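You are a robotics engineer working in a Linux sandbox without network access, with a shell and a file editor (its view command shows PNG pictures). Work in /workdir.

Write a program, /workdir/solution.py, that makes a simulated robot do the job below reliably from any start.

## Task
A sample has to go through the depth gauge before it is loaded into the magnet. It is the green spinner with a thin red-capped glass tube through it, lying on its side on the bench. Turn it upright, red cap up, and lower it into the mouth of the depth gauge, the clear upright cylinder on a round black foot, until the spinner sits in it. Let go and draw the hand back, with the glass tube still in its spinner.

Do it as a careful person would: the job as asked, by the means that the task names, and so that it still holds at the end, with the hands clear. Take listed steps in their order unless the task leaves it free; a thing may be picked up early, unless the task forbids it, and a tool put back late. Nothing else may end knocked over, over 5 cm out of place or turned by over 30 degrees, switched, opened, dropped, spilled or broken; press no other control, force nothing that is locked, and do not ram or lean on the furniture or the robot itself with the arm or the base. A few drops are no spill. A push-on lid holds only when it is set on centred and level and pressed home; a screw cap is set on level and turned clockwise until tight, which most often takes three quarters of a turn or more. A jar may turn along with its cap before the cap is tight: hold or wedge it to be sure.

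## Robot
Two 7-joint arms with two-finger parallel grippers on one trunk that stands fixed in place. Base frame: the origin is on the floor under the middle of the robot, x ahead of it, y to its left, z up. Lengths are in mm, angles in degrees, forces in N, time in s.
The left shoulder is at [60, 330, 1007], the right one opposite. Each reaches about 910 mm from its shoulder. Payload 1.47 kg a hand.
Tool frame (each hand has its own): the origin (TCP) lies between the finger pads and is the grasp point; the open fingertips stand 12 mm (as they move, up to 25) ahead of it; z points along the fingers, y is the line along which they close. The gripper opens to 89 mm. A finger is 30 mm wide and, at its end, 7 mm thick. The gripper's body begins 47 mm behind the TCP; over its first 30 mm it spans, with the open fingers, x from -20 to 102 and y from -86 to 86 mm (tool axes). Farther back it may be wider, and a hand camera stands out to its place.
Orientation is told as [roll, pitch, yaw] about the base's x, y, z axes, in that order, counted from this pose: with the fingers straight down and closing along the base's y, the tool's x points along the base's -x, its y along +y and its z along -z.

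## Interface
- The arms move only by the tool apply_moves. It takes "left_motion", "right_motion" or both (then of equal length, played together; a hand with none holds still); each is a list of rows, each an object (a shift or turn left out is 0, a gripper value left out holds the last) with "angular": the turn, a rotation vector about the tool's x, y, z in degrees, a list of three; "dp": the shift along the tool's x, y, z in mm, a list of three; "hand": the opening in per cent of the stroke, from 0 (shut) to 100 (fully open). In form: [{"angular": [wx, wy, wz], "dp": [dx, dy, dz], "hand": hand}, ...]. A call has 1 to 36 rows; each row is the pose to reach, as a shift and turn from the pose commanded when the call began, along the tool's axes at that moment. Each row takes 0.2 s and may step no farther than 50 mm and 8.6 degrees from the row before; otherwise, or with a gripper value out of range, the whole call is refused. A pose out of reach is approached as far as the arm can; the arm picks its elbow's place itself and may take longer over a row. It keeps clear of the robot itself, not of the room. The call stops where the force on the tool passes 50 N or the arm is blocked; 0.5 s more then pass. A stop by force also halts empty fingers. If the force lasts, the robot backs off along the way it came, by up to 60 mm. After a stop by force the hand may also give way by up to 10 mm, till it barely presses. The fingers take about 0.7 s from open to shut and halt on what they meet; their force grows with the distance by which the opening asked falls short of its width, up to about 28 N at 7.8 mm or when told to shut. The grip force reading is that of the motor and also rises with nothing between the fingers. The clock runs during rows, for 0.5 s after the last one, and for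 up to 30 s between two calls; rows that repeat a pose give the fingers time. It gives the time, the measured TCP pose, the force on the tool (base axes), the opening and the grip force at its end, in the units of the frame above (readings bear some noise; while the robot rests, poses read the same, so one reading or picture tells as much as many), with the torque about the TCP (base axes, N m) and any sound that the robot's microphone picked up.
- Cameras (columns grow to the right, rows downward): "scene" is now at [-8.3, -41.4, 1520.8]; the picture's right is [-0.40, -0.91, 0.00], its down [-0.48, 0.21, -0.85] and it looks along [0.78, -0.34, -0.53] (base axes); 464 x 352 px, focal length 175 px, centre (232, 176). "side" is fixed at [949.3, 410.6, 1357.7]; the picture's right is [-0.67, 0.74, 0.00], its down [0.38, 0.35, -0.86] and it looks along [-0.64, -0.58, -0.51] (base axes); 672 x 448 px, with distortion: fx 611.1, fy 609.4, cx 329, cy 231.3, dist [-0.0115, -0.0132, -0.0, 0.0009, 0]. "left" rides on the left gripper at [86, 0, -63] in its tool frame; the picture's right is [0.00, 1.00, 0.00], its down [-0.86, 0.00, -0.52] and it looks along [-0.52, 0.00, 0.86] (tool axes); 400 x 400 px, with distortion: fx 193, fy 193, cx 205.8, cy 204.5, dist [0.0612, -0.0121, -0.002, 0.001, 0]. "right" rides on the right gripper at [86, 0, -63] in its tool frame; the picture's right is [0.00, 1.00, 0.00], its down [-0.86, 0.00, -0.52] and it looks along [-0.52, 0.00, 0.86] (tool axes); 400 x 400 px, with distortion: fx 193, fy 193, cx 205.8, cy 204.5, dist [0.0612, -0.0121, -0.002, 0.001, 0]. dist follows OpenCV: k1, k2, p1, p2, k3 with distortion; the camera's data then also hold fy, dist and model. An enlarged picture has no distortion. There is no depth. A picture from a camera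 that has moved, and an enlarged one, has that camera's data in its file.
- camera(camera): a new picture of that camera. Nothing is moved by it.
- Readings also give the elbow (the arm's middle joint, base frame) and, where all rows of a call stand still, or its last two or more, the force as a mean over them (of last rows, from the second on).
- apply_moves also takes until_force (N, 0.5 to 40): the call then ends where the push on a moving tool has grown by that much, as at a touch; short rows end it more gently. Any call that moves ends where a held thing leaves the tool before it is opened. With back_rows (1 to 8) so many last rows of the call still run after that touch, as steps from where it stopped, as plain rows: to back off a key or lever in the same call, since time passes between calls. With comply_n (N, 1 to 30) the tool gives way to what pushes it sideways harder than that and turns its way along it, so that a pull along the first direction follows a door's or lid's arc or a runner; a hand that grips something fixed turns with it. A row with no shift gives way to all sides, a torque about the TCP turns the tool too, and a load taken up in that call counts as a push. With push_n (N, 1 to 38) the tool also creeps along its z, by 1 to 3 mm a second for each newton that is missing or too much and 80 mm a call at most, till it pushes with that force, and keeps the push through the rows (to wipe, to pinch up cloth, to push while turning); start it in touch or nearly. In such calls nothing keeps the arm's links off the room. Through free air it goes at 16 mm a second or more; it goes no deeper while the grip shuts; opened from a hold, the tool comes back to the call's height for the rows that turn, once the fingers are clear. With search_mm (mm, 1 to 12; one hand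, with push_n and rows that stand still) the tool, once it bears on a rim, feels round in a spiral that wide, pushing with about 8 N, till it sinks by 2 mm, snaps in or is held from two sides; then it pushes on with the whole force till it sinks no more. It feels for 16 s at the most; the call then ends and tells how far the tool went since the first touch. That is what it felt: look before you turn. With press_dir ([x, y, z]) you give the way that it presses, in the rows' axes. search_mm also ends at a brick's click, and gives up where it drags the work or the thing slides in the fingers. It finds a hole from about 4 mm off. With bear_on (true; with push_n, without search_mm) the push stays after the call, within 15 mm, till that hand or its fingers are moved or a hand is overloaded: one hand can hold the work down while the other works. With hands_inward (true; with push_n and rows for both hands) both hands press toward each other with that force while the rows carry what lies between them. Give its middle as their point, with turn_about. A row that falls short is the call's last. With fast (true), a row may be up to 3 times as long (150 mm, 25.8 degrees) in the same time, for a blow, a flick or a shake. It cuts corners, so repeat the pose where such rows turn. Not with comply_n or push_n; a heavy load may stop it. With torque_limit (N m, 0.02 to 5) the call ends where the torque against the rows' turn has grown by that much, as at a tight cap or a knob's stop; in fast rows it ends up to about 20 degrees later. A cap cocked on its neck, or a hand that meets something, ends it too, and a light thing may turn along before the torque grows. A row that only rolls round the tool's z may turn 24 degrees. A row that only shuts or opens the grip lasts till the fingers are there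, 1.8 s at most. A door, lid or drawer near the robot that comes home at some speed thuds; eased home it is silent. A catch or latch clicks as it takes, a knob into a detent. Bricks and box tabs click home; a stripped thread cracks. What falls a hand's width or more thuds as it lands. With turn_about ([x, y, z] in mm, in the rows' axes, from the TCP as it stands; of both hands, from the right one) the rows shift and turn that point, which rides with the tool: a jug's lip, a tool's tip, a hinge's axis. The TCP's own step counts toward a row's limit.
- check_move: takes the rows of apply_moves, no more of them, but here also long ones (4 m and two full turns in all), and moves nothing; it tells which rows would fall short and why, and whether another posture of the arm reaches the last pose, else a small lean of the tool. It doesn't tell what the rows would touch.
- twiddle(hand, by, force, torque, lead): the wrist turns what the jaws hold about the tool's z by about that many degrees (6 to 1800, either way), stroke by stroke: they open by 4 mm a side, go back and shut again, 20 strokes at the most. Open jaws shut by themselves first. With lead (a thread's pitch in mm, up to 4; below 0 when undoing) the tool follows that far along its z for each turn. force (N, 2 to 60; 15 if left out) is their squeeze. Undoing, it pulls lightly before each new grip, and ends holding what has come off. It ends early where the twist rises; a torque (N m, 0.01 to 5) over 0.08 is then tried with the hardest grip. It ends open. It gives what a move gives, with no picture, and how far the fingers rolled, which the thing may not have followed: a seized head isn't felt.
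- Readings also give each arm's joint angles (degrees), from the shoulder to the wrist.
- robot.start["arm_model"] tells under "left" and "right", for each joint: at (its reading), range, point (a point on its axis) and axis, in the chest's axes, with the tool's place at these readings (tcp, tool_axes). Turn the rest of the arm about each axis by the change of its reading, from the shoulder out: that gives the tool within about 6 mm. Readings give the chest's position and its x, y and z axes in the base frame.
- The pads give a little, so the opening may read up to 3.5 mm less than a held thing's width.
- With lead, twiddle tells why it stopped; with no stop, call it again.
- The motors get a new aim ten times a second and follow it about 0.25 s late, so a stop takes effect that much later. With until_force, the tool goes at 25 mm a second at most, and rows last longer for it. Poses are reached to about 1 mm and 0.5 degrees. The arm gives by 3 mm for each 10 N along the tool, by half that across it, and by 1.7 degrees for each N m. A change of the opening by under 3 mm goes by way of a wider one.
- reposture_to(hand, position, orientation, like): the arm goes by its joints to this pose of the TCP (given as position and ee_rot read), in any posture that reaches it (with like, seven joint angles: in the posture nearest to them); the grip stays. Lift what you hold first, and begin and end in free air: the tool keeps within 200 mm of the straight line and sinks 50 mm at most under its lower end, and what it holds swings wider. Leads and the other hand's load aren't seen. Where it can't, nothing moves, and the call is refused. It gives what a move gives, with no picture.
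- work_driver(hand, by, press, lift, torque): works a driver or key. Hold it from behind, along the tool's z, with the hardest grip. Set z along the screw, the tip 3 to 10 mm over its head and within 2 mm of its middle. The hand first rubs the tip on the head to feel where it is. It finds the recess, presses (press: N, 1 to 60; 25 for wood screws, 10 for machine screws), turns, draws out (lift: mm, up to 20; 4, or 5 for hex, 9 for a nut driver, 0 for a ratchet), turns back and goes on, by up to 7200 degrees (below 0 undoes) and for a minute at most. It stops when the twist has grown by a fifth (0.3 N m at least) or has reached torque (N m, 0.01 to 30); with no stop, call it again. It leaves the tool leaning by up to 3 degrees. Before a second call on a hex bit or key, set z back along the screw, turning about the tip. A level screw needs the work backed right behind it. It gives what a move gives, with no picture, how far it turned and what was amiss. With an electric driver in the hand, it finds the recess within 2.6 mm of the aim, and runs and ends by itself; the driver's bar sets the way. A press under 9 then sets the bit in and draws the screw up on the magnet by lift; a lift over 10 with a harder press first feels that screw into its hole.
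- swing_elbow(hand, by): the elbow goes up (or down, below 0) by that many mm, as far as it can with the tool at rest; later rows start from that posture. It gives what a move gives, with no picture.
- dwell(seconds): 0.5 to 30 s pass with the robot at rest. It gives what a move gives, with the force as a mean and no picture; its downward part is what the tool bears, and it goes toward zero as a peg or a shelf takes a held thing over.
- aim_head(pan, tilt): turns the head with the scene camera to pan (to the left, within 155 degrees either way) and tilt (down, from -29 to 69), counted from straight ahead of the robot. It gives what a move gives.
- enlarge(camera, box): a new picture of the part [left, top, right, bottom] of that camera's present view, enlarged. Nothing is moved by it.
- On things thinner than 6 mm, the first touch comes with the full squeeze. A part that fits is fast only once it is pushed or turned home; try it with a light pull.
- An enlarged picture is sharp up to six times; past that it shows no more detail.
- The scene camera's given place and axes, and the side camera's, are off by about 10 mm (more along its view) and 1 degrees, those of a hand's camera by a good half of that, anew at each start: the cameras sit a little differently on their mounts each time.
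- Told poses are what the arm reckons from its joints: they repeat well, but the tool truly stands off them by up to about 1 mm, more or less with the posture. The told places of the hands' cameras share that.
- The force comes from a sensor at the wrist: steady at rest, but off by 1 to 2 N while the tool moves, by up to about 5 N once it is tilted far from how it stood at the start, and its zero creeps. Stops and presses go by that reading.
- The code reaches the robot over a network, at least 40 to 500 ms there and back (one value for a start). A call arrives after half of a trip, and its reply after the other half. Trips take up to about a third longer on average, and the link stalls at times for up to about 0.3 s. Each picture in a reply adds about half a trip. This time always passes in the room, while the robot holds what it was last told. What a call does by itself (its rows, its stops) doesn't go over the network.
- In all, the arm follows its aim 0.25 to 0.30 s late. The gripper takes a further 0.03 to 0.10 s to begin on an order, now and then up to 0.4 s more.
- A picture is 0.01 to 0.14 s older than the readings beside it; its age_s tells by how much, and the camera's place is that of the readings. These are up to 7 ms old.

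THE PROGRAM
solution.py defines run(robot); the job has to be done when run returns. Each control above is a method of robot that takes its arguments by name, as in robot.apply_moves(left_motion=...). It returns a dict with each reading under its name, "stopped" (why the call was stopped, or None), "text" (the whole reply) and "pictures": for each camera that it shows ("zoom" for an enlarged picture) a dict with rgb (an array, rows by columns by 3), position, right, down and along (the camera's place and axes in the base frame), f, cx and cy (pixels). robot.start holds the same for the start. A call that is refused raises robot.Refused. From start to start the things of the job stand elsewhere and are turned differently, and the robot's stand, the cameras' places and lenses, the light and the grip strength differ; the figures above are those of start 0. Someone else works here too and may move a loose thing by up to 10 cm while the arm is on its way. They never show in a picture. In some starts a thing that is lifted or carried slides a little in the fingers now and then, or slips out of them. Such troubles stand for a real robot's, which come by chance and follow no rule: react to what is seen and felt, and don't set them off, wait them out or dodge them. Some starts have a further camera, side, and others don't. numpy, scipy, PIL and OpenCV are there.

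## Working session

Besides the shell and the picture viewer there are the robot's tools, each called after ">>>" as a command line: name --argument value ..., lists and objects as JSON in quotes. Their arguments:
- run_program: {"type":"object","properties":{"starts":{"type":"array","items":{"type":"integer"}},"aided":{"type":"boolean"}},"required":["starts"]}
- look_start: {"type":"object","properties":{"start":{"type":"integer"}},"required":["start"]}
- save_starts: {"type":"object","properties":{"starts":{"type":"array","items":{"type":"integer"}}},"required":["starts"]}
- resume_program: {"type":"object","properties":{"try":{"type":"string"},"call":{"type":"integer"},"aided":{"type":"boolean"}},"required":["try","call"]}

Start 0 reads:
time_s: 0.0
left_position: [373.8, 117.6, 1151.7]
left_ee_rot: [0.1, 0.1, 0.0]
left_contact_force: [0.0, 0.0, 0.0]
left_ft_torque: [0.0, 0.0, 0.0]
left_finger_gap: 88.8
left_gripper_force: 0.1
left_joint angles: [54.4, -17.7, -16.0, 103.6, -4.8, 93.5, -141.1]
left_elbow: [48.1, 371.9, 1301.9]
right_position: [368.6, -131.8, 1117.5]
right_ee_rot: [0.1, 0.0, 0.0]
right_contact_force: [0.0, 0.0, 0.0]
right_ft_torque: [0.0, 0.0, 0.0]
right_finger_gap: 88.8
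right_gripper_force: 0.0
right_joint angles: [58.0, -22.3, -19.6, 112.8, -7.3, 88.3, -140.0]
right_elbow: [39.9, -394.8, 1297.0]
chest position: [0.1, -0.1, 1007.2]
chest axes: [[1.0, -0.0002, 0.0], [0.0002, 1.0, 0.0], [0.0, 0.0, 1.0]]
head pan, tilt: [-23.8, 31.9]
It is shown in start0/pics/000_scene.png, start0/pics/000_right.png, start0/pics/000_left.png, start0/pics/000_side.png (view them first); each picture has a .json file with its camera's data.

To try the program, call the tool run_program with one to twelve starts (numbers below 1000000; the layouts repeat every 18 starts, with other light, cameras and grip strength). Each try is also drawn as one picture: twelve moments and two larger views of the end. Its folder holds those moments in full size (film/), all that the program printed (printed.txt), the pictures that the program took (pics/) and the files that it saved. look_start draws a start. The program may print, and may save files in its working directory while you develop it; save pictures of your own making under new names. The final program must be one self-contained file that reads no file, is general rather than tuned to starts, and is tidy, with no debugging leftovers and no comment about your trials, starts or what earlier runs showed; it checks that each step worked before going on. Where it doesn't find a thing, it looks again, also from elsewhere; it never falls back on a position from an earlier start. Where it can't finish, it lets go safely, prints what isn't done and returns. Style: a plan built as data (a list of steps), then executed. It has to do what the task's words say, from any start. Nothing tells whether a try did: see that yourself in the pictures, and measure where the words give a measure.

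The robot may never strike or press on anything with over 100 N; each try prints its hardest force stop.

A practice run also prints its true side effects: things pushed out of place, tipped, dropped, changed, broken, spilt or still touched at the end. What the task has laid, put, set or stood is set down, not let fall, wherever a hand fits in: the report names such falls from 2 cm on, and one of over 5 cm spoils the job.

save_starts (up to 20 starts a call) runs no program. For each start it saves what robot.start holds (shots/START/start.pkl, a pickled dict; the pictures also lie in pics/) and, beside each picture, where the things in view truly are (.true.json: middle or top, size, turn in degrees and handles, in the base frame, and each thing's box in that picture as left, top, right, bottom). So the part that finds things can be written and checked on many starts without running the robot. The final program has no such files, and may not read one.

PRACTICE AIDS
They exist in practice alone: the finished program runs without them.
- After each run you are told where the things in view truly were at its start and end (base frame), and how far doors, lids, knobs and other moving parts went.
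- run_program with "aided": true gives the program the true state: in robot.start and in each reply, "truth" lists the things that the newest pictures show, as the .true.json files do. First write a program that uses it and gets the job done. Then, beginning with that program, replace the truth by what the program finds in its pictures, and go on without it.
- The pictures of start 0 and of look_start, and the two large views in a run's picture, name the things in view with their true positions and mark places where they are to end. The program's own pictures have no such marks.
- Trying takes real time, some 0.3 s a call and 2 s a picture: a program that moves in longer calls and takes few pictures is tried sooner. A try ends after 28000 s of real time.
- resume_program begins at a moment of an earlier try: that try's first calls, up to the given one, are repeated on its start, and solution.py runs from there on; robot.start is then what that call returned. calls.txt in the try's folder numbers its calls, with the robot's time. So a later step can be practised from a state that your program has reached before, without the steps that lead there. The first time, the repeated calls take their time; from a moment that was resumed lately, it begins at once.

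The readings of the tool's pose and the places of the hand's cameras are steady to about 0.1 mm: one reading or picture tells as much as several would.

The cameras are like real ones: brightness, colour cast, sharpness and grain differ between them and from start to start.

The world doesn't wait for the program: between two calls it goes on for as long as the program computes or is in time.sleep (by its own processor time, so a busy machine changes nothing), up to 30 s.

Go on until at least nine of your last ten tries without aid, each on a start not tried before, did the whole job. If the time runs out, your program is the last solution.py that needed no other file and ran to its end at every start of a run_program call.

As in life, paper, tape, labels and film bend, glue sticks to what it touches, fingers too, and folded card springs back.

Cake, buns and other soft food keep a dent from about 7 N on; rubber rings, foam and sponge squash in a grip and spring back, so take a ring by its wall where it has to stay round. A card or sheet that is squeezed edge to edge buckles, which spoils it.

```bash
cd /workdir; ls -laR . | head -50; cat start0/pics/*.json; nproc; python3 -c "import cv2, scipy, numpy; print(cv2.__version__, scipy.__version__, numpy.__version__)"
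```

```text
.:
total 16
drwxr-xr-x  4 agent agent 4096 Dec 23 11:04 .
drwxr-xr-x 22 root  root  4096 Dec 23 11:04 ..
drwxr-xr-x  2 agent agent 4096 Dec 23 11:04 pics
drwxr-xr-x  3 agent agent 4096 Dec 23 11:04 start0

./pics:
total 8
drwxr-xr-x 2 agent agent 4096 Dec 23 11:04 .
drwxr-xr-x 4 agent agent 4096 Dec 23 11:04 ..

./start0:
total 12
drwxr-xr-x 3 agent agent 4096 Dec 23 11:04 .
drwxr-xr-x 4 agent agent 4096 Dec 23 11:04 ..
drwxr-xr-x 2 agent agent 4096 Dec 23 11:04 pics

./start0/pics:
total 1148
drwxr-xr-x 2 agent agent   4096 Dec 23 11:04 .
drwxr-xr-x 3 agent agent   4096 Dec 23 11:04 ..
-rw-r--r-- 1 agent agent    265 Jan  1  1970 000_left.json
-rw-r--r-- 1 agent agent 232070 Jan  1  1970 000_left.png
-rw-r--r-- 1 agent agent    269 Jan  1  1970 000_right.json
-rw-r--r-- 1 agent agent 219680 Jan  1  1970 000_right.png
-rw-r--r-- 1 agent agent    196 Jan  1  1970 000_scene.json
-rw-r--r-- 1 agent agent 234571 Jan  1  1970 000_scene.png
-rw-r--r-- 1 agent agent    272 Jan  1  1970 000_side.json
-rw-r--r-- 1 agent agent 456979 Jan  1  1970 000_side.png
{"position": [286.9, 117.9, 1215.1], "right": [-0.0015, 1.0, 0.0], "down": [0.857, 0.0012, 0.5153], "along": [0.5153, 0.0008, -0.857], "f": 193.0, "cx": 205.8, "cy": 204.5, "fy": 193.0, "dist": [0.0612, -0.0121, -0.002, 0.001, 0], "model": "radial", "age_s": 0.041}{"position": [282.7, -132.6, 1179.8], "right": [-0.0004, 1.0, -0.0], "down": [0.8562, 0.0004, 0.5167], "along": [0.5167, 0.0003, -0.8562], "f": 193.0, "cx": 205.8, "cy": 204.5, "fy": 193.0, "dist": [0.0612, -0.0121, -0.002, 0.001, 0], "model": "radial", "age_s": 0.038}{"position": [-8.3, -41.4, 1520.8], "right": [-0.4037, -0.9149, 0.0], "down": [-0.4831, 0.2132, -0.8492], "along": [0.7769, -0.3428, -0.5281], "f": 175.1, "cx": 232.0, "cy": 176.0, "age_s":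 0.038}{"position": [949.3, 410.6, 1357.7], "right": [-0.6725, 0.7401, 0.0], "down": [0.3801, 0.3454, -0.8581], "along": [-0.6351, -0.577, -0.5136], "f": 611.1, "cx": 329.0, "cy": 231.3, "fy": 609.4, "dist": [-0.0115, -0.0132, -0.0, 0.0009, 0], "model": "radial", "age_s": 0.041}2
4.12.0 1.16.1 2.3.5
```

View /workdir/start0/pics/000_scene.png

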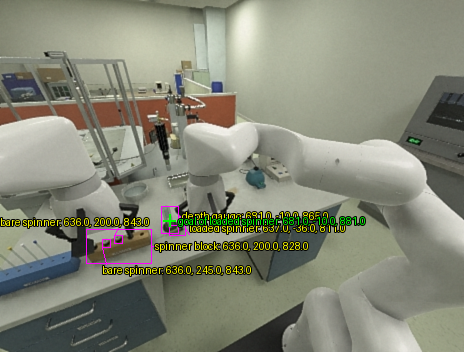

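View /workdir/start0/pics/000_right.png

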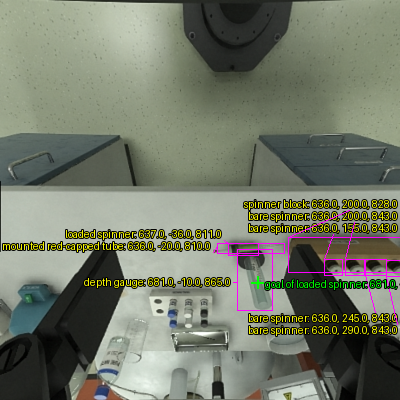

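View /workdir/start0/pics/000_left.png

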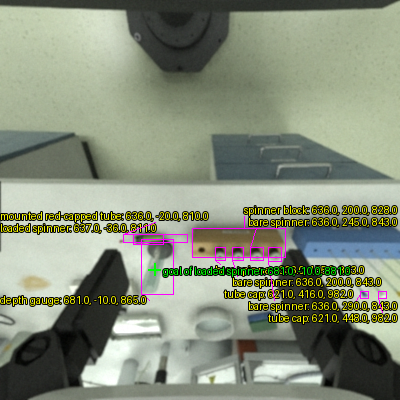

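View /workdir/start0/pics/000_side.png

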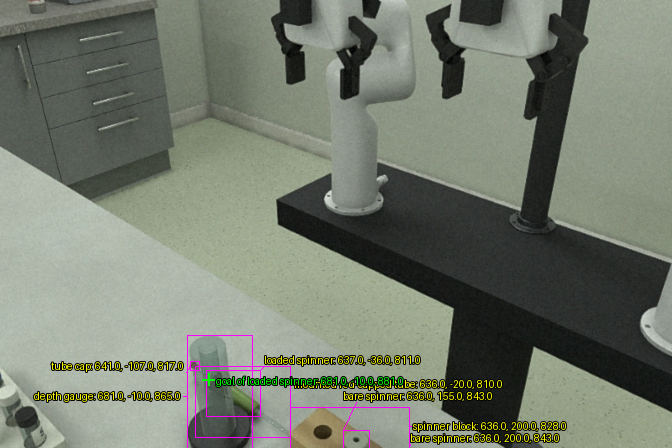

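>>> save_starts --starts '[0,1,2,3,4,5,6,7,8,9,10,11,12,13,14,15,16,17,18,19]'

```text
shots/0: start.pkl, pics/000_scene.true.json, pics/000_right.true.json, pics/000_left.true.json, pics/000_side.true.json
shots/1: start.pkl, pics/000_scene.true.json, pics/000_right.true.json, pics/000_left.true.json, pics/000_side.true.json
shots/2: start.pkl, pics/000_scene.true.json, pics/000_right.true.json, pics/000_left.true.json, pics/000_side.true.json
shots/3: start.pkl, pics/000_scene.true.json, pics/000_right.true.json, pics/000_left.true.json, pics/000_side.true.json
shots/4: start.pkl, pics/000_scene.true.json, pics/000_right.true.json, pics/000_left.true.json, pics/000_side.true.json
shots/5: start.pkl, pics/000_scene.true.json, pics/000_right.true.json, pics/000_left.true.json, pics/000_side.true.json
shots/6: start.pkl, pics/000_scene.true.json, pics/000_right.true.json, pics/000_left.true.json, pics/000_side.true.json
shots/7: start.pkl, pics/000_scene.true.json, pics/000_right.true.json, pics/000_left.true.json, pics/000_side.true.json
shots/8: start.pkl, pics/000_scene.true.json, pics/000_right.true.json, pics/000_left.true.json, pics/000_side.true.json
shots/9: start.pkl, pics/000_scene.true.json, pics/000_right.true.json, pics/000_left.true.json, pics/000_side.true.json
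shots/10: start.pkl, pics/000_scene.true.json, pics/000_right.true.json, pics/000_left.true.json, pics/000_side.true.json
shots/11: start.pkl, pics/000_scene.true.json, pics/000_right.true.json, pics/000_left.true.json, pics/000_side.true.json
shots/12: start.pkl, pics/000_scene.true.json, pics/000_right.true.json, pics/000_left.true.json, pics/000_side.true.json
shots/13: start.pkl, pics/000_scene.true.json, pics/000_right.true.json, pics/000_left.true.json, pics/000_side.true.json
shots/14: start.pkl, pics/000_scene.true.json, pics/000_right.true.json, pics/000_left.true.json, pics/000_side.true.json
shots/15: start.pkl, pics/000_scene.true.json, pics/000_right.true.json, pics/000_left.true.json, pics/000_side.true.json
shots/16: start.pkl, pics/000_scene.true.json, pics/000_right.true.json, pics/000_left.true.json, pics/000_side.true.json
shots/17: start.pkl, pics/000_scene.true.json, pics/000_right.true.json, pics/000_left.true.json, pics/000_side.true.json
shots/18: start.pkl, pics/000_scene.true.json, pics/000_right.true.json, pics/000_left.true.json, pics/000_side.true.json
shots/19: start.pkl, pics/000_scene.true.json, pics/000_right.true.json, pics/000_left.true.json, pics/000_side.true.json
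```

```bash
cd /workdir; ls shots/0 shots/0/pics; cat shots/0/pics/000_left.true.json; echo; python3 -c "
import pickle
s=pickle.load(open('shots/0/start.pkl','rb'))
for k,v in s.items():
    if k=='pictures':
        for c,p in v.items(): print(c,{a:(b if a!='rgb' else b.shape) for a,b in p.items()})
    else: print(k,repr(v))
"
```

```text
shots/0:
pics
start.pkl

shots/0/pics:
000_left.json
000_left.png
000_left.true.json
000_right.json
000_right.png
000_right.true.json
000_scene.json
000_scene.png
000_scene.true.json
000_side.json
000_side.png
000_side.true.json
{"time_s": 0.0, "things": [{"name": "loaded spinner", "centre": [637.0, -36.0, 811.0], "size": [25.0, 25.0, 74.0], "yaw": -1.0, "tilt": 85, "foot_top_z": [790.0, 832.0], "box": [133, 234, 163, 244]}, {"name": "depth gauge", "top": [681.0, -10.0, 881.0], "size": [19.0, 19.0], "yaw": -90.0}, {"name": "bare spinner", "centre": [636.0, 155.0, 843.0], "size": [25.0, 25.0, 74.0], "yaw": -30.0, "tilt": 0, "foot_top_z": [806.0, 880.0], "box": [215, 247, 225, 260]}, {"name": "tube cap", "centre": [641.0, -107.0, 817.0], "size": [9.0, 9.0, 9.0], "yaw": -1.0, "tilt": 86, "foot_top_z": [810.0, 823.0]}, {"name": "bare spinner", "centre": [636.0, 200.0, 843.0], "size": [25.0, 25.0, 74.0], "yaw": -49.0, "tilt": 0, "foot_top_z": [806.0, 880.0], "box": [232, 247, 243, 260]}, {"name": "bare spinner", "centre": [636.0, 245.0, 843.0], "size": [25.0, 25.0, 74.0], "yaw": -71.0, "tilt": 0, "foot_top_z": [806.0, 880.0], "box": [250, 247, 263, 260]}, {"name": "mounted red-capped tube", "centre": [636.0, -20.0, 810.0], "size": [5.0, 5.0, 178.0], "yaw": -1.0, "tilt": 86, "foot_top_z": [799.0, 820.0], "box": [123, 234, 187, 242]}, {"name": "tube cap", "centre": [621.0, 416.0, 982.0], "size": [9.0, 9.0, 9.0], "yaw": -90.0, "tilt": 0, "foot_top_z":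 [978.0, 987.0], "box": [360, 291, 368, 298]}, {"name": "spinner block", "centre": [636.0, 200.0, 828.0], "size": [231.0, 51.0, 56.0], "yaw": -90.0, "tilt": 0, "foot_top_z": [800.0, 856.0], "box": [192, 228, 285, 257]}, {"name": "depth gauge", "centre": [681.0, -10.0, 865.0], "size": [72.0, 72.0, 131.0], "yaw": -90.0, "tilt": 0, "foot_top_z": [800.0, 931.0], "box": [141, 239, 173, 294]}, {"name": "bare spinner", "centre": [636.0, 290.0, 843.0], "size": [25.0, 25.0, 74.0], "yaw": -90.0, "tilt": 0, "foot_top_z": [806.0, 880.0], "box": [268, 247, 281, 261]}, {"name": "tube cap", "centre": [621.0, 448.0, 982.0], "size": [9.0, 9.0, 9.0], "yaw": -90.0, "tilt": 0, "foot_top_z": [978.0, 987.0], "box": [378, 291, 386, 298]}]}
stopped None
text 'time_s: 0.0\nleft_position: [373.8, 117.6, 1151.7]\nleft_ee_rot: [0.1, 0.1, 0.0]\nleft_contact_force: [0.0, 0.0, 0.0]\nleft_ft_torque: [0.0, 0.0, 0.0]\nleft_finger_gap: 88.8\nleft_gripper_force: 0.1\nleft_joint angles: [54.4, -17.7, -16.0, 103.6, -4.8, 93.5, -141.1]\nleft_elbow: [48.1, 371.9, 1301.9]\nright_position: [368.6, -131.8, 1117.5]\nright_ee_rot: [0.1, 0.0, 0.0]\nright_contact_force: [0.0, 0.0, 0.0]\nright_ft_torque: [0.0, 0.0, 0.0]\nright_finger_gap: 88.8\nright_gripper_force: 0.0\nright_joint angles: [58.0, -22.3, -19.6, 112.8, -7.3, 88.3, -140.0]\nright_elbow: [39.9, -394.8, 1297.0]\nchest position: [0.1, -0.1, 1007.2]\nchest axes: [[1.0, -0.0002, 0.0], [0.0002, 1.0, 0.0], [0.0, 0.0, 1.0]]\nhead pan, tilt: [-23.8, 31.9]'
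time_s 0.0
left_position [373.8, 117.6, 1151.7]
left_ee_rot [0.1, 0.1, 0.0]
left_contact_force [0.0, 0.0, 0.0]
left_ft_torque [0.0, 0.0, 0.0]
left_finger_gap 88.8
left_gripper_force 0.1
left_joint angles [54.4, -17.7, -16.0, 103.6, -4.8, 93.5, -141.1]
left_elbow [48.1, 371.9, 1301.9]
right_position [368.6, -131.8, 1117.5]
right_ee_rot [0.1, 0.0, 0.0]
right_contact_force [0.0, 0.0, 0.0]
right_ft_torque [0.0, 0.0, 0.0]
right_finger_gap 88.8
right_gripper_force 0.0
right_joint angles [58.0, -22.3, -19.6, 112.8, -7.3, 88.3, -140.0]
right_elbow [39.9, -394.8, 1297.0]
chest position [0.1, -0.1, 1007.2]
chest axes [[1.0, -0.0002, 0.0], [0.0002, 1.0, 0.0], [0.0, 0.0, 1.0]]
head pan, tilt [-23.8, 31.9]
scene {'position': array([  -8.3,  -41.4, 1520.8]), 'right': array([-0.4037, -0.9149,  0.    ]), 'down': array([-0.4831,  0.2132, -0.8492]), 'along': array([ 0.7769, -0.3428, -0.5281]), 'f': 175.1, 'cx': 232.0, 'cy': 176.0, 'age_s': 0.038, 'rgb': (352, 464, 3)}
right {'position': array([ 282.7, -132.6, 1179.8]), 'right': array([-4.e-04,  1.e+00, -0.e+00]), 'down': array([8.562e-01, 4.000e-04, 5.167e-01]), 'along': array([ 5.167e-01,  3.000e-04, -8.562e-01]), 'f': 193.0, 'cx': 205.8, 'cy': 204.5, 'fy': 193.0, 'dist': array([ 0.0612, -0.0121, -0.002 ,  0.001 ,  0.    ]), 'model': 'radial', 'age_s': 0.038, 'rgb': (400, 400, 3)}
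left {'position': array([ 286.9,  117.9, 1215.1]), 'right': array([-0.0015,  1.    ,  0.    ]), 'down': array([0.857 , 0.0012, 0.5153]), 'along': array([ 5.153e-01,  8.000e-04, -8.570e-01]), 'f': 193.0, 'cx': 205.8, 'cy': 204.5, 'fy': 193.0, 'dist': array([ 0.0612, -0.0121, -0.002 ,  0.001 ,  0.    ]), 'model': 'radial', 'age_s': 0.041, 'rgb': (400, 400, 3)}
side {'position': array([ 949.3,  410.6, 1357.7]), 'right': array([-0.6725,  0.7401,  0.    ]), 'down': array([ 0.3801,  0.3454, -0.8581]), 'along': array([-0.6351, -0.577 , -0.5136]), 'f': 611.1, 'cx': 329.0, 'cy': 231.3, 'fy': 609.4, 'dist': array([-0.0115, -0.0132, -0.    ,  0.0009,  0.    ]), 'model': 'radial', 'age_s': 0.041, 'rgb': (448, 672, 3)}
arm_model {'left': {'at': [54.44, -17.65, -16.04, 103.62, -4.81, 93.47, -141.11], 'range': [[-175.0, 175.0], [-116.0, 118.0], [-175.0, 175.0], [-3.0, 181.0], [-175.0, 175.0], [-95.0, 178.0], [-175.0, 175.0]], 'point': [[60.0, 330.0, 0.0], [60.0, 330.0, 0.0], [8.3, 402.3, 279.2], [48.1, 371.6, 294.5], [315.0, 165.1, 391.8], [315.0, 165.1, 391.8], [374.0, 117.6, 294.6]], 'axis': [[0.0, 0.0, -1.0], [0.8135, 0.5816, 0.0], [0.1764, -0.2467, -0.9529], [0.6287, 0.7731, -0.0838], [-0.7776, 0.626, -0.0589], [0.6271, 0.779, -0.0001], [0.0013, -0.0009, 1.0]], 'slides': [False, False, False, False, False, False, False], 'tcp': [373.8, 117.7, 144.9], 'tool_axes': [[-1.0, -0.001, 0.0013], [-0.001, 1.0, 0.0009], [-0.0013, 0.0009, -1.0]]}, 'right': {'at': [58.03, -22.33, -19.57, 112.76, -7.29, 88.34, -139.97], 'range': [[-175.0, 175.0], [-116.0, 118.0], [-175.0, 175.0], [-3.0, 181.0], [-175.0, 175.0], [-95.0, 178.0], [-175.0, 175.0]], 'point': [[60.0, -330.0, 0.0], [60.0, -330.0, 0.0], [1.1, -424.4, 271.0], [40.2, -394.9, 289.8], [310.3, -180.9, 357.2], [310.3, -180.9, 357.2], [368.6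, -131.9, 260.3]], 'axis': [[0.0, 0.0, 1.0], [-0.8484, 0.5294, 0.0], [-0.2011, -0.3223, 0.925], [-0.6353, 0.7617, 0.1273], [0.7653, 0.643, -0.0277], [-0.6433, 0.7656, 0.0004], [0.0006, 0.0011, -1.0]], 'slides': [False, False, False, False, False, False, False], 'tcp': [368.7, -131.7, 110.5], 'tool_axes': [[-1.0, 0.0, -0.0006], [0.0, 1.0, 0.0011], [0.0006, 0.0011, -1.0]]}}
```

```bash
cd /workdir; cat > summ.py <<'E'
import pickle,json,glob,sys,numpy as np
for i in range(20):
    s=pickle.load(open(f'shots/{i}/start.pkl','rb'))
    th={}
    for f in glob.glob(f'shots/{i}/pics/*.true.json'):
        for t in json.load(open(f))['things']:
            k=(t['name'],tuple(t.get('centre',t.get('top'))))
            th[k]=t
    print('==',i,s['left_position'],s['right_position'],s['chest position'],s['head pan, tilt'],list(s['pictures']), s['pictures']['left']['f'], s['pictures']['left']['rgb'].shape, s['pictures']['scene']['f'])
    for k,t in sorted(th.items()):
        if t['name']=='bare spinner': continue
        print('   ',t['name'],t.get('centre'),t.get('top'),t['size'],t['yaw'],t.get('tilt'),t.get('foot_top_z'))
E
python3 summ.py
```

```text
== 0 [373.8, 117.6, 1151.7] [368.6, -131.8, 1117.5] [0.1, -0.1, 1007.2] [-23.8, 31.9] ['scene', 'right', 'left', 'side'] 193.0 (400, 400, 3) 175.1
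    depth gauge [681.0, -10.0, 865.0] None [72.0, 72.0, 131.0] -90.0 0 [800.0, 931.0]
    depth gauge None [681.0, -10.0, 881.0] [19.0, 19.0] -90.0 None None
    loaded spinner [637.0, -36.0, 811.0] None [25.0, 25.0, 74.0] -1.0 85 [790.0, 832.0]
    mounted red-capped tube [636.0, -20.0, 810.0] None [5.0, 5.0, 178.0] -1.0 86 [799.0, 820.0]
    spinner block [636.0, 200.0, 828.0] None [231.0, 51.0, 56.0] -90.0 0 [800.0, 856.0]
    tube cap [621.0, 416.0, 982.0] None [9.0, 9.0, 9.0] -90.0 0 [978.0, 987.0]
    tube cap [621.0, 448.0, 982.0] None [9.0, 9.0, 9.0] -90.0 0 [978.0, 987.0]
    tube cap [641.0, -107.0, 817.0] None [9.0, 9.0, 9.0] -1.0 86 [810.0, 823.0]
== 1 [336.2, 200.7, 1120.4] [374.2, -116.5, 1097.0] [-0.0, -0.1, 1006.9] [4.8, 42.4] ['scene', 'right', 'left', 'side'] 193.0 (400, 400, 3) 204.1
    depth gauge None [830.0, 99.0, 881.0] [19.0, 19.0] -90.0 None None
    loaded spinner [643.0, 15.0, 811.0] None [25.0, 25.0, 74.0] -11.0 85 [793.0, 829.0]
    mounted red-capped tube [641.0, 30.0, 810.0] None [5.0, 5.0, 178.0] -11.0 86 [800.0, 820.0]
    tube cap [650.0, -56.0, 817.0] None [9.0, 9.0, 9.0] -11.0 86 [811.0, 822.0]
== 2 [349.8, 176.9, 1184.7] [347.3, -180.7, 1179.3] [-0.1, 0.0, 1007.0] [11.7, 45.3] ['scene', 'right', 'left', 'side'] 193.0 (400, 400, 3) 235.3
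    depth gauge None [880.0, -5.0, 881.0] [19.0, 19.0] -90.0 None None
    loaded spinner [693.0, 15.0, 811.0] None [25.0, 25.0, 74.0] -11.0 85 [793.0, 829.0]
== 3 [339.0, 195.6, 1150.7] [374.2, -117.3, 1166.0] [0.0, -0.0, 1007.0] [18.3, 44.5] ['scene', 'right', 'left', 'side'] 193.0 (400, 400, 3) 215.3
    depth gauge None [736.0, 90.0, 881.0] [19.0, 19.0] -90.0 None None
    loaded spinner [643.0, 65.0, 811.0] None [25.0, 25.0, 74.0] -11.0 85 [793.0, 829.0]
== 4 [361.2, 151.4, 1097.5] [356.5, -161.5, 1164.0] [0.1, 0.0, 1007.0] [-7.4, 32.8] ['scene', 'right', 'left', 'side'] 193.0 (400, 400, 3) 198.1
    depth gauge None [828.0, 40.0, 881.0] [19.0, 19.0] -90.0 None None
    loaded spinner [693.0, 15.0, 811.0] None [25.0, 25.0, 74.0] -11.0 85 [793.0, 829.0]
== 5 [345.2, 185.4, 1155.4] [380.6, -91.5, 1149.1] [-0.2, 0.2, 1006.9] [1.2, 45.4] ['scene', 'right', 'left', 'side'] 193.0 (400, 400, 3) 219.3
    depth gauge None [880.0, 48.0, 881.0] [19.0, 19.0] -90.0 None None
    loaded spinner [693.0, 65.0, 811.0] None [25.0, 25.0, 74.0] -11.0 85 [793.0, 829.0]
== 6 [401.4, 229.4, 1190.1] [367.4, -135.5, 1094.5] [-0.1, -0.1, 1007.0] [-7.1, 50.1] ['scene', 'right', 'left', 'side'] 193.0 (400, 400, 3) 177.3
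    depth gauge None [812.0, 90.0, 881.0] [19.0, 19.0] -90.0 None None
    loaded spinner [693.0, 65.0, 811.0] None [25.0, 25.0, 74.0] -11.0 85 [793.0, 829.0]
== 7 [342.6, 190.1, 1168.4] [352.0, -171.9, 1199.2] [-0.1, -0.1, 1007.0] [0.9, 44.2] ['scene', 'right', 'left', 'side'] 193.0 (400, 400, 3) 190.0
    depth gauge None [748.0, 40.0, 881.0] [19.0, 19.0] -90.0 None None
    loaded spinner [693.0, 15.0, 811.0] None [25.0, 25.0, 74.0] -11.0 85 [793.0, 829.0]
== 8 [376.7, 106.1, 1184.1] [337.3, -198.9, 1163.1] [0.1, -0.1, 1007.0] [-1.8, 30.9] ['scene', 'right', 'left', 'side'] 193.0 (400, 400, 3) 189.2
    depth gauge None [747.0, -10.0, 881.0] [19.0, 19.0] -90.0 None None
    loaded spinner [643.0, -35.0, 811.0] None [25.0, 25.0, 74.0] -11.0 85 [793.0, 829.0]
== 9 [369.8, 128.4, 1177.5] [356.3, -162.1, 1183.4] [-0.0, 0.0, 1006.9] [16.6, 40.9] ['scene', 'right', 'left', 'side'] 193.0 (400, 400, 3) 200.3
    depth gauge None [667.0, -10.0, 881.0] [19.0, 19.0] -90.0 None None
    loaded spinner [593.0, -35.0, 811.0] None [25.0, 25.0, 74.0] -11.0 85 [793.0, 829.0]
    tube cap [600.0, -106.0, 817.0] None [9.0, 9.0, 9.0] -11.0 86 [811.0, 822.0]
    tube cap [642.0, 416.0, 982.0] None [9.0, 9.0, 9.0] -90.0 0 [978.0, 987.0]
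== 10 [333.7, 205.1, 1173.1] [381.6, -85.1, 1194.6] [0.0, 0.0, 1006.9] [5.2, 36.5] ['scene', 'right', 'left', 'side'] 193.0 (400, 400, 3) 240.5
    depth gauge None [632.0, 90.0, 881.0] [19.0, 19.0] -90.0 None None
    loaded spinner [587.0, 64.0, 811.0] None [25.0, 25.0, 74.0] -1.0 85 [790.0, 832.0]
    spinner block [587.0, 300.0, 828.0] None [231.0, 51.0, 56.0] -90.0 0 [800.0, 856.0]
    tube cap [572.0, 516.0, 982.0] None [9.0, 9.0, 9.0] -90.0 0 [978.0, 987.0]
    tube cap [591.0, -7.0, 817.0] None [9.0, 9.0, 9.0] -1.0 86 [810.0, 823.0]
== 11 [355.7, 163.5, 1092.7] [362.3, -147.5, 1172.8] [0.0, -0.0, 1006.9] [7.9, 41.6] ['scene', 'right', 'left', 'side'] 193.0 (400, 400, 3) 207.4
    depth gauge None [880.0, 86.0, 881.0] [19.0, 19.0] -90.0 None None
    loaded spinner [693.0, 15.0, 811.0] None [25.0, 25.0, 74.0] -11.0 85 [793.0, 829.0]
== 12 [378.2, 100.2, 1117.2] [340.0, -194.2, 1119.1] [-0.0, 0.1, 1006.9] [20.1, 35.1] ['scene', 'right', 'left', 'side'] 193.0 (400, 400, 3) 174.8
    depth gauge None [762.0, -10.0, 881.0] [19.0, 19.0] -90.0 None None
    loaded spinner [643.0, -35.0, 811.0] None [25.0, 25.0, 74.0] -11.0 85 [793.0, 829.0]
    mounted red-capped tube [641.0, -20.0, 810.0] None [5.0, 5.0, 178.0] -11.0 86 [800.0, 820.0]
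    tube cap [650.0, -106.0, 817.0] None [9.0, 9.0, 9.0] -11.0 86 [811.0, 822.0]
== 13 [370.6, 127.1, 1141.5] [354.2, -166.9, 1139.9] [0.0, -0.2, 1006.9] [-16.0, 55.6] ['scene', 'right', 'left', 'side'] 193.0 (400, 400, 3) 178.3
    depth gauge None [735.0, -20.0, 881.0] [19.0, 19.0] -90.0 None None
    loaded spinner [693.0, -36.0, 811.0] None [25.0, 25.0, 74.0] -10.0 85 [793.0, 829.0]
== 14 [359.9, 154.1, 1197.9] [367.7, -133.5, 1101.9] [-0.1, -0.0, 1007.1] [3.3, 42.6] ['scene', 'right', 'left', 'side'] 193.0 (400, 400, 3) 208.5
    depth gauge None [727.0, 40.0, 881.0] [19.0, 19.0] -90.0 None None
    loaded spinner [684.0, 14.0, 811.0] None [25.0, 25.0, 74.0] 0.0 85 [791.0, 832.0]
    tube cap [688.0, -57.0, 817.0] None [9.0, 9.0, 9.0] 0.0 85 [811.0, 823.0]
== 15 [351.7, 173.1, 1178.4] [352.1, -172.1, 1180.1] [-0.1, 0.1, 1006.9] [8.9, 48.3] ['scene', 'right', 'left', 'side'] 193.0 (400, 400, 3) 184.8
    depth gauge None [793.0, 40.0, 881.0] [19.0, 19.0] -90.0 None None
    loaded spinner [693.0, 15.0, 811.0] None [25.0, 25.0, 74.0] -11.0 85 [793.0, 829.0]
== 16 [349.0, 178.5, 1162.5] [375.1, -113.7, 1111.8] [-0.1, 0.2, 1007.2] [-13.7, 48.1] ['scene', 'right', 'left', 'side'] 193.0 (400, 400, 3) 207.5
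    depth gauge None [785.0, 40.0, 881.0] [19.0, 19.0] -90.0 None None
    loaded spinner [643.0, 15.0, 811.0] None [25.0, 25.0, 74.0] -11.0 85 [793.0, 829.0]
    mounted red-capped tube [641.0, 30.0, 810.0] None [5.0, 5.0, 178.0] -11.0 86 [800.0, 820.0]
    tube cap [650.0, -56.0, 817.0] None [9.0, 9.0, 9.0] -11.0 86 [811.0, 822.0]
== 17 [410.9, 213.0, 1094.9] [366.3, -137.2, 1131.0] [-0.2, -0.1, 1006.9] [1.0, 50.0] ['scene', 'right', 'left', 'side'] 193.0 (400, 400, 3) 218.6
    depth gauge None [830.0, 73.0, 881.0] [19.0, 19.0] -90.0 None None
    loaded spinner [643.0, -35.0, 811.0] None [25.0, 25.0, 74.0] -11.0 85 [793.0, 829.0]
    mounted red-capped tube [641.0, -20.0, 810.0] None [5.0, 5.0, 178.0] -11.0 86 [800.0, 820.0]
    tube cap [650.0, -106.0, 817.0] None [9.0, 9.0, 9.0] -11.0 86 [811.0, 822.0]
== 18 [371.6, 126.1, 1126.6] [354.7, -166.5, 1172.0] [-0.1, -0.0, 1007.2] [12.1, 34.7] ['scene', 'right', 'left', 'side'] 193.0 (400, 400, 3) 233.0
    depth gauge [681.0, -10.0, 865.0] None [72.0, 72.0, 131.0] -90.0 0 [800.0, 931.0]
    depth gauge None [681.0, -10.0, 881.0] [19.0, 19.0] -90.0 None None
    empty blue-capped tube [621.0, 416.0, 895.0] None [5.0, 5.0, 178.0] -90.0 0 [806.0, 984.0]
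    loaded spinner [637.0, -36.0, 811.0] None [25.0, 25.0, 74.0] -1.0 85 [790.0, 832.0]
    mounted red-capped tube [636.0, -20.0, 810.0] None [5.0, 5.0, 178.0] -1.0 86 [799.0, 820.0]
    spinner block [636.0, 200.0, 828.0] None [231.0, 51.0, 56.0] -90.0 0 [800.0, 856.0]
    tube cap [621.0, 416.0, 982.0] None [9.0, 9.0, 9.0] -90.0 0 [978.0, 987.0]
    tube cap [621.0, 448.0, 982.0] None [9.0, 9.0, 9.0] -90.0 0 [978.0, 987.0]
== 19 [351.0, 173.1, 1157.3] [375.3, -109.4, 1132.4] [0.0, -0.0, 1007.1] [4.3, 49.1] ['scene', 'right', 'left', 'side'] 193.0 (400, 400, 3) 236.0
    depth gauge None [830.0, 99.0, 881.0] [19.0, 19.0] -90.0 None None
    loaded spinner [643.0, 15.0, 811.0] None [25.0, 25.0, 74.0] -11.0 85 [793.0, 829.0]
    mounted red-capped tube [641.0, 30.0, 810.0] None [5.0, 5.0, 178.0] -11.0 86 [800.0, 820.0]
    tube cap [650.0, -56.0, 817.0] None [9.0, 9.0, 9.0] -11.0 86 [811.0, 822.0]
```

```bash
cd /workdir; cat > mont.py <<'E'
import sys,cv2,numpy as np
def mont(files,out,cols,w=None):
    ims=[cv2.imread(f) for f in files]
    if w: ims=[cv2.resize(i,(w,int(i.shape[0]*w/i.shape[1])),interpolation=cv2.INTER_AREA if w<i.shape[1] else cv2.INTER_CUBIC) for i in ims]
    H=max(i.shape[0] for i in ims);W=max(i.shape[1] for i in ims)
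    rows=(len(ims)+cols-1)//cols
    M=np.zeros((rows*H,cols*W,3),np.uint8)
    for k,i in enumerate(ims):
        r,c=divmod(k,cols); M[r*H:r*H+i.shape[0],c*W:c*W+i.shape[1]]=i
        cv2.putText(M,files[k][-34:],(c*W+3,r*H+12),0,0.4,(0,255,255),1)
    cv2.imwrite(out,M)
if __name__=='__main__':
    mont(sys.argv[4:],sys.argv[1],int(sys.argv[2]),int(sys.argv[3]) or None)
E
mkdir -p tmp; python3 mont.py tmp/m1.png 4 464 $(for i in 1 2 3 4 5 6 7 8 9 10 11 13; do echo shots/$i/pics/000_scene.png; done);  python3 mont.py tmp/m2.png 3 600 $(for i in 1 2 3 5 7 9 10 13 14; do echo shots/$i/pics/000_side.png; done)
```

```text
(no output)
```

View /workdir/tmp/m1.png

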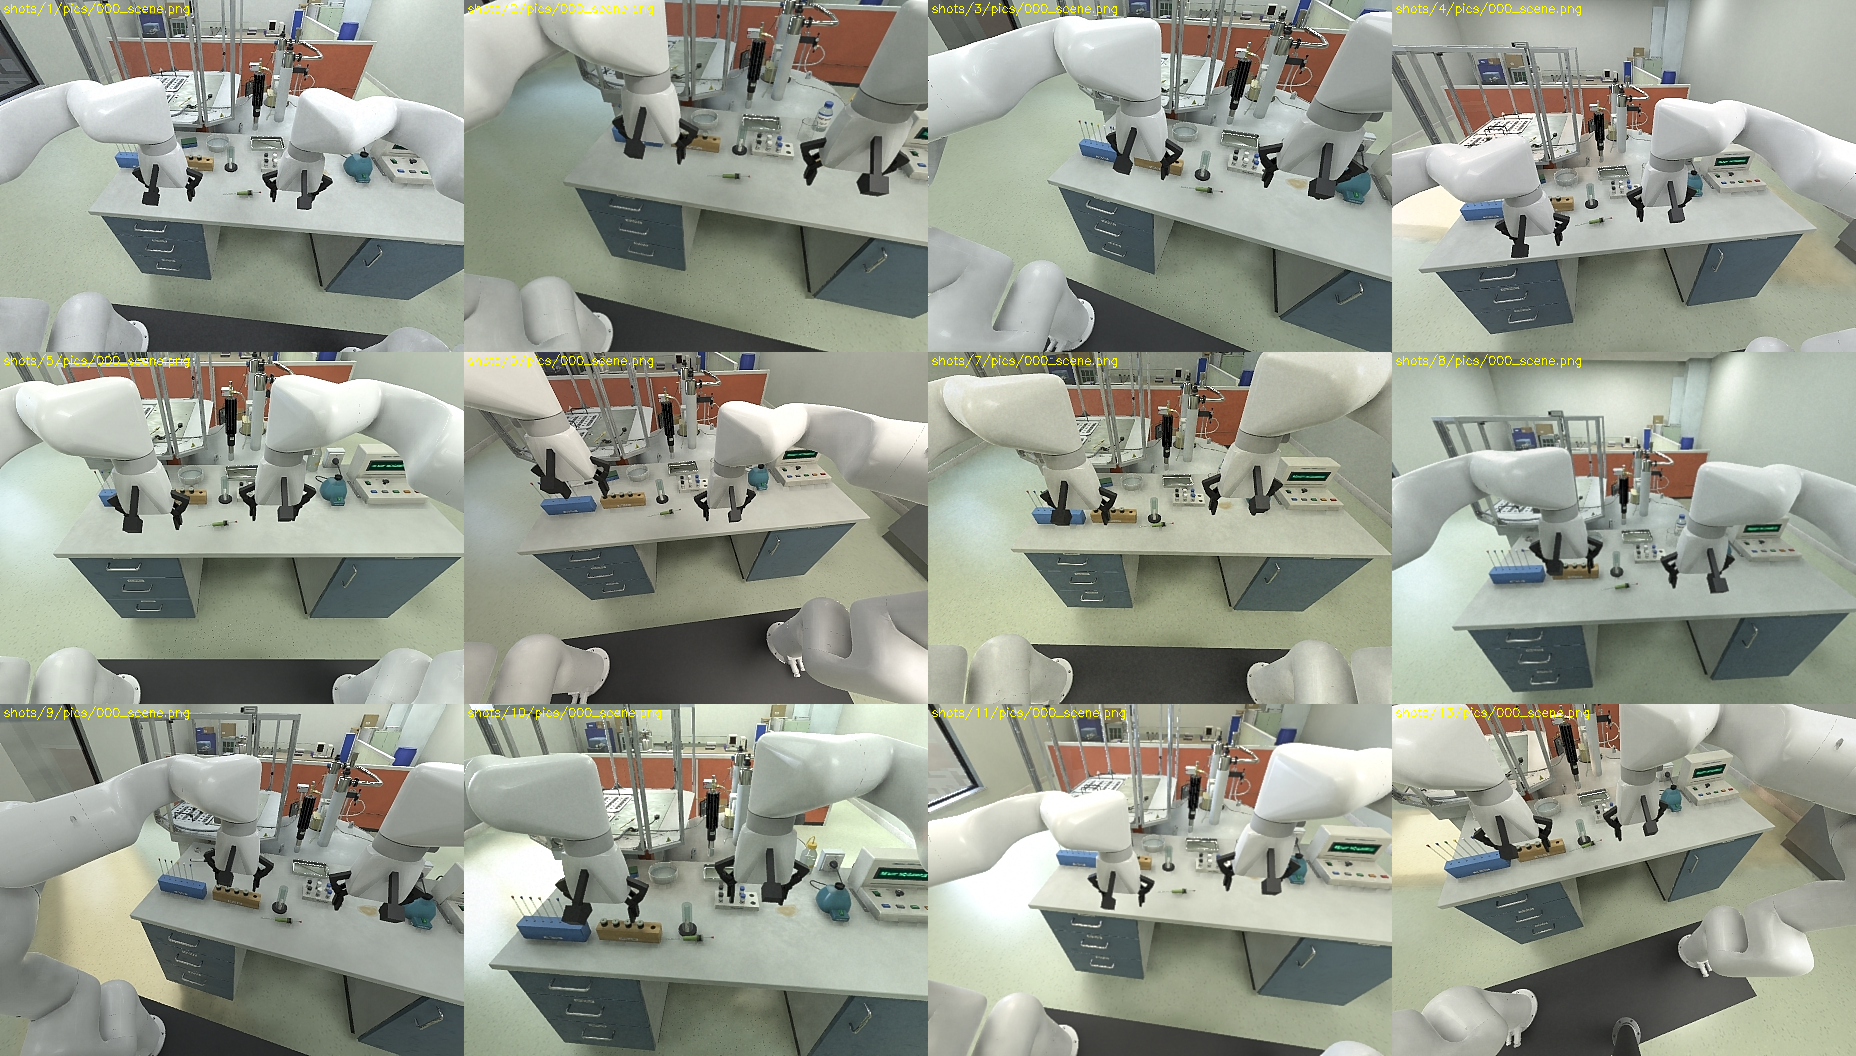

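View /workdir/tmp/m2.png

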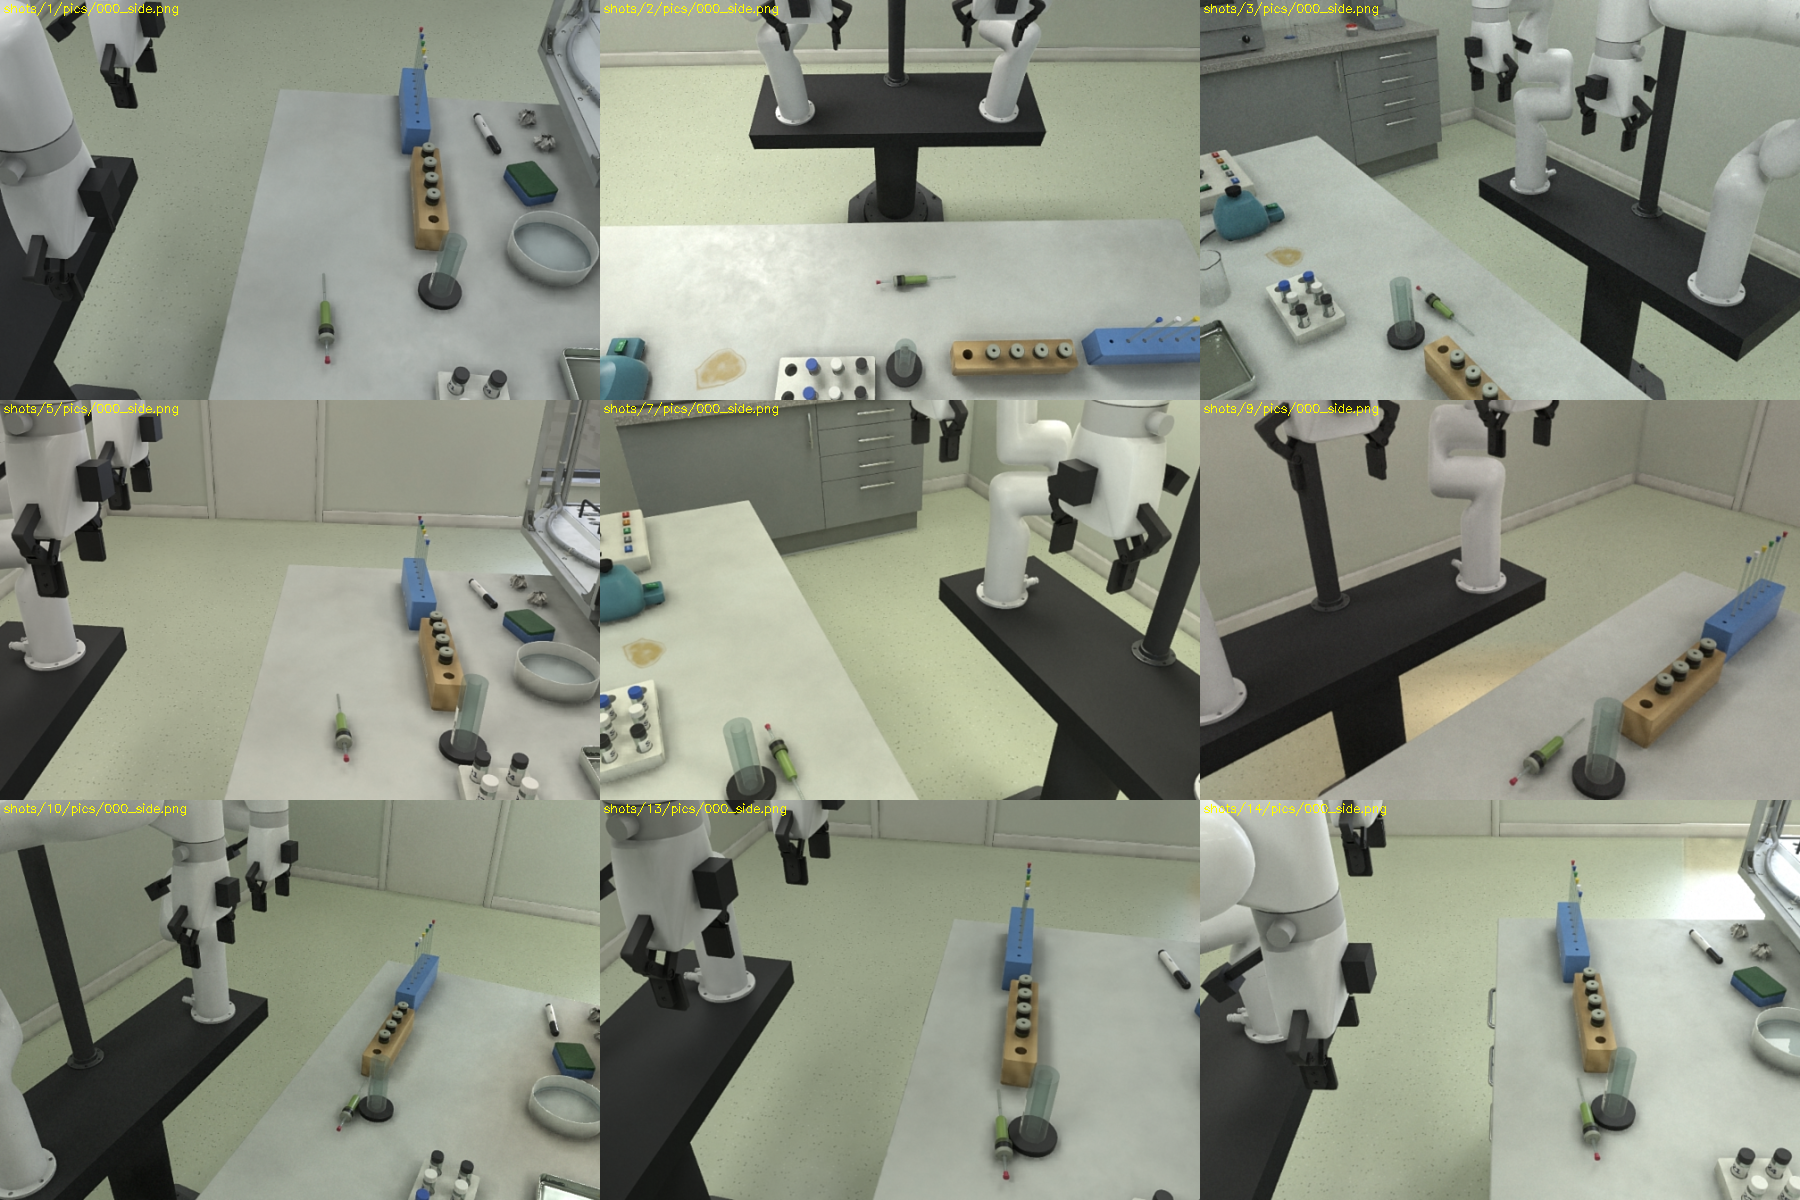

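```bash
cd /workdir; cat > lib0.py <<'E'
import numpy as np, cv2, pickle, time
from scipy.spatial.transform import Rotation as Rot
R0=np.diag([-1.,1.,-1.])
def unit(v):
    v=np.asarray(v,float); return v/np.linalg.norm(v)
def rot_of(rpy): return Rot.from_euler('xyz',rpy,degrees=True).as_matrix()@R0
def rpy_of(R): return Rot.from_matrix(R@R0).as_euler('xyz',degrees=True)
def frame(z,x):
    z=unit(z); x=np.asarray(x,float); x=unit(x-z*(x@z)); return np.column_stack([x,np.cross(z,x),z])
class B:
    def __init__(s,robot): s.r=robot; s.s=robot.start; s.n=0; s.log=[]
    def pose(s,h): return np.array(s.s[h+'_position']),rot_of(s.s[h+'_ee_rot'])
    def call(s,name,**k):
        t=time.time(); o=getattr(s.r,name)(**k)
        if 'left_position' in o: s.s=o
        return o
    def go(s,h,p,R=None,hand=None,step=40,**k):
        p0,Ra=s.pose(h)
        if R is None: R=Ra
        dp=Ra.T@(np.array(p)-p0); w=Rot.from_matrix(Ra.T@R).as_rotvec(degrees=True)
        n=int(max(1,np.ceil(np.linalg.norm(dp)/step),np.ceil(np.linalg.norm(w)/8)))
        rows=[{'dp':list(dp*i/n),'angular':list(w*i/n)} for i in range(1,n+1)]
        if hand is not None:
            for r in rows: r['hand']=hand
        o=s.call('apply_moves',**{h+'_motion':rows},**k)
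        p1,R1=s.pose(h)
        print('go',h,np.round(p,1),'err',np.round(p1-p,1),round(np.degrees(Rot.from_matrix(R1.T@R).magnitude()),2),o['stopped'],list(o.get('pictures',{})),o[h+'_joint angles'],o['time_s'])
        return o
    def cam(s,c,tag=''):
        o=s.call('camera',camera=c); s.log.append((tag,c,None,o)); return o['pictures'][c]
    def zoom(s,c,box,tag=''):
        o=s.call('enlarge',camera=c,box=[int(b) for b in box]); s.log.append((tag,c,box,o)); return o['pictures']['zoom']
    def save(s): pickle.dump(s.log,open('log.pkl','wb'))
def proj(c,P):
    d=np.asarray(P,float)-c['position']; z=d@c['along']
    return np.array([c['cx']+c['f']*(d@c['right'])/z, c['cy']+c['f']*(d@c['down'])/z])
E
cat lib0.py > solution.py; cat >> solution.py <<'E'
def run(robot):
    b=B(robot)
    S=np.array([643,15,811.]); G=np.array([830,99,865.])
    c=robot.start['pictures']['side']
    for P,w in((S,60),(G,60)):
        u=proj(c,P); z=b.zoom('side',[u[0]-w,u[1]-w,u[0]+w,u[1]+w]); print({k:(v if k!='rgb' else v.shape) for k,v in z.items()})
    print(b.log[-1][3]['text'])
    o=b.go('right',[600,0,920],frame([0.3,0,-1],[-1,0,0]))
    print(o['text'])
    c=b.cam('right')
    print(b.log[-1][3]['text'])
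    u=proj(c,S); w=60; z=b.zoom('right',[u[0]-w,u[1]-w,u[0]+w,u[1]+w]); print({k:(v if k!='rgb' else v.shape) for k,v in z.items()})
    b.go('right',[740,30,960],frame([1,0.6,-0.8],[0,0,-1]),hand=28)
    c=b.cam('right')
    u=proj(c,G); w=80; z=b.zoom('right',[u[0]-w,u[1]-w,u[0]+w,u[1]+w])
    u=proj(c,G+[0,0,60]); w=33; z=b.zoom('right',[u[0]-w,u[1]-w,u[0]+w,u[1]+w])
    b.go('left',[580,210,980],frame([0.6,-1,-0.8],[0,0,-1]))
    c=b.cam('left')
    u=proj(c,[740,30,960]); w=80; z=b.zoom('left',[u[0]-w,u[1]-w,u[0]+w,u[1]+w])
    b.cam('side'); c=b.cam('scene')
    u=proj(c,G); w=30; z=b.zoom('scene',[u[0]-w,u[1]-w,u[0]+w,u[1]+w]); print({k:(v if k!='rgb' else v.shape) for k,v in z.items()})
    b.save()
E
```

```text
(no output)
```

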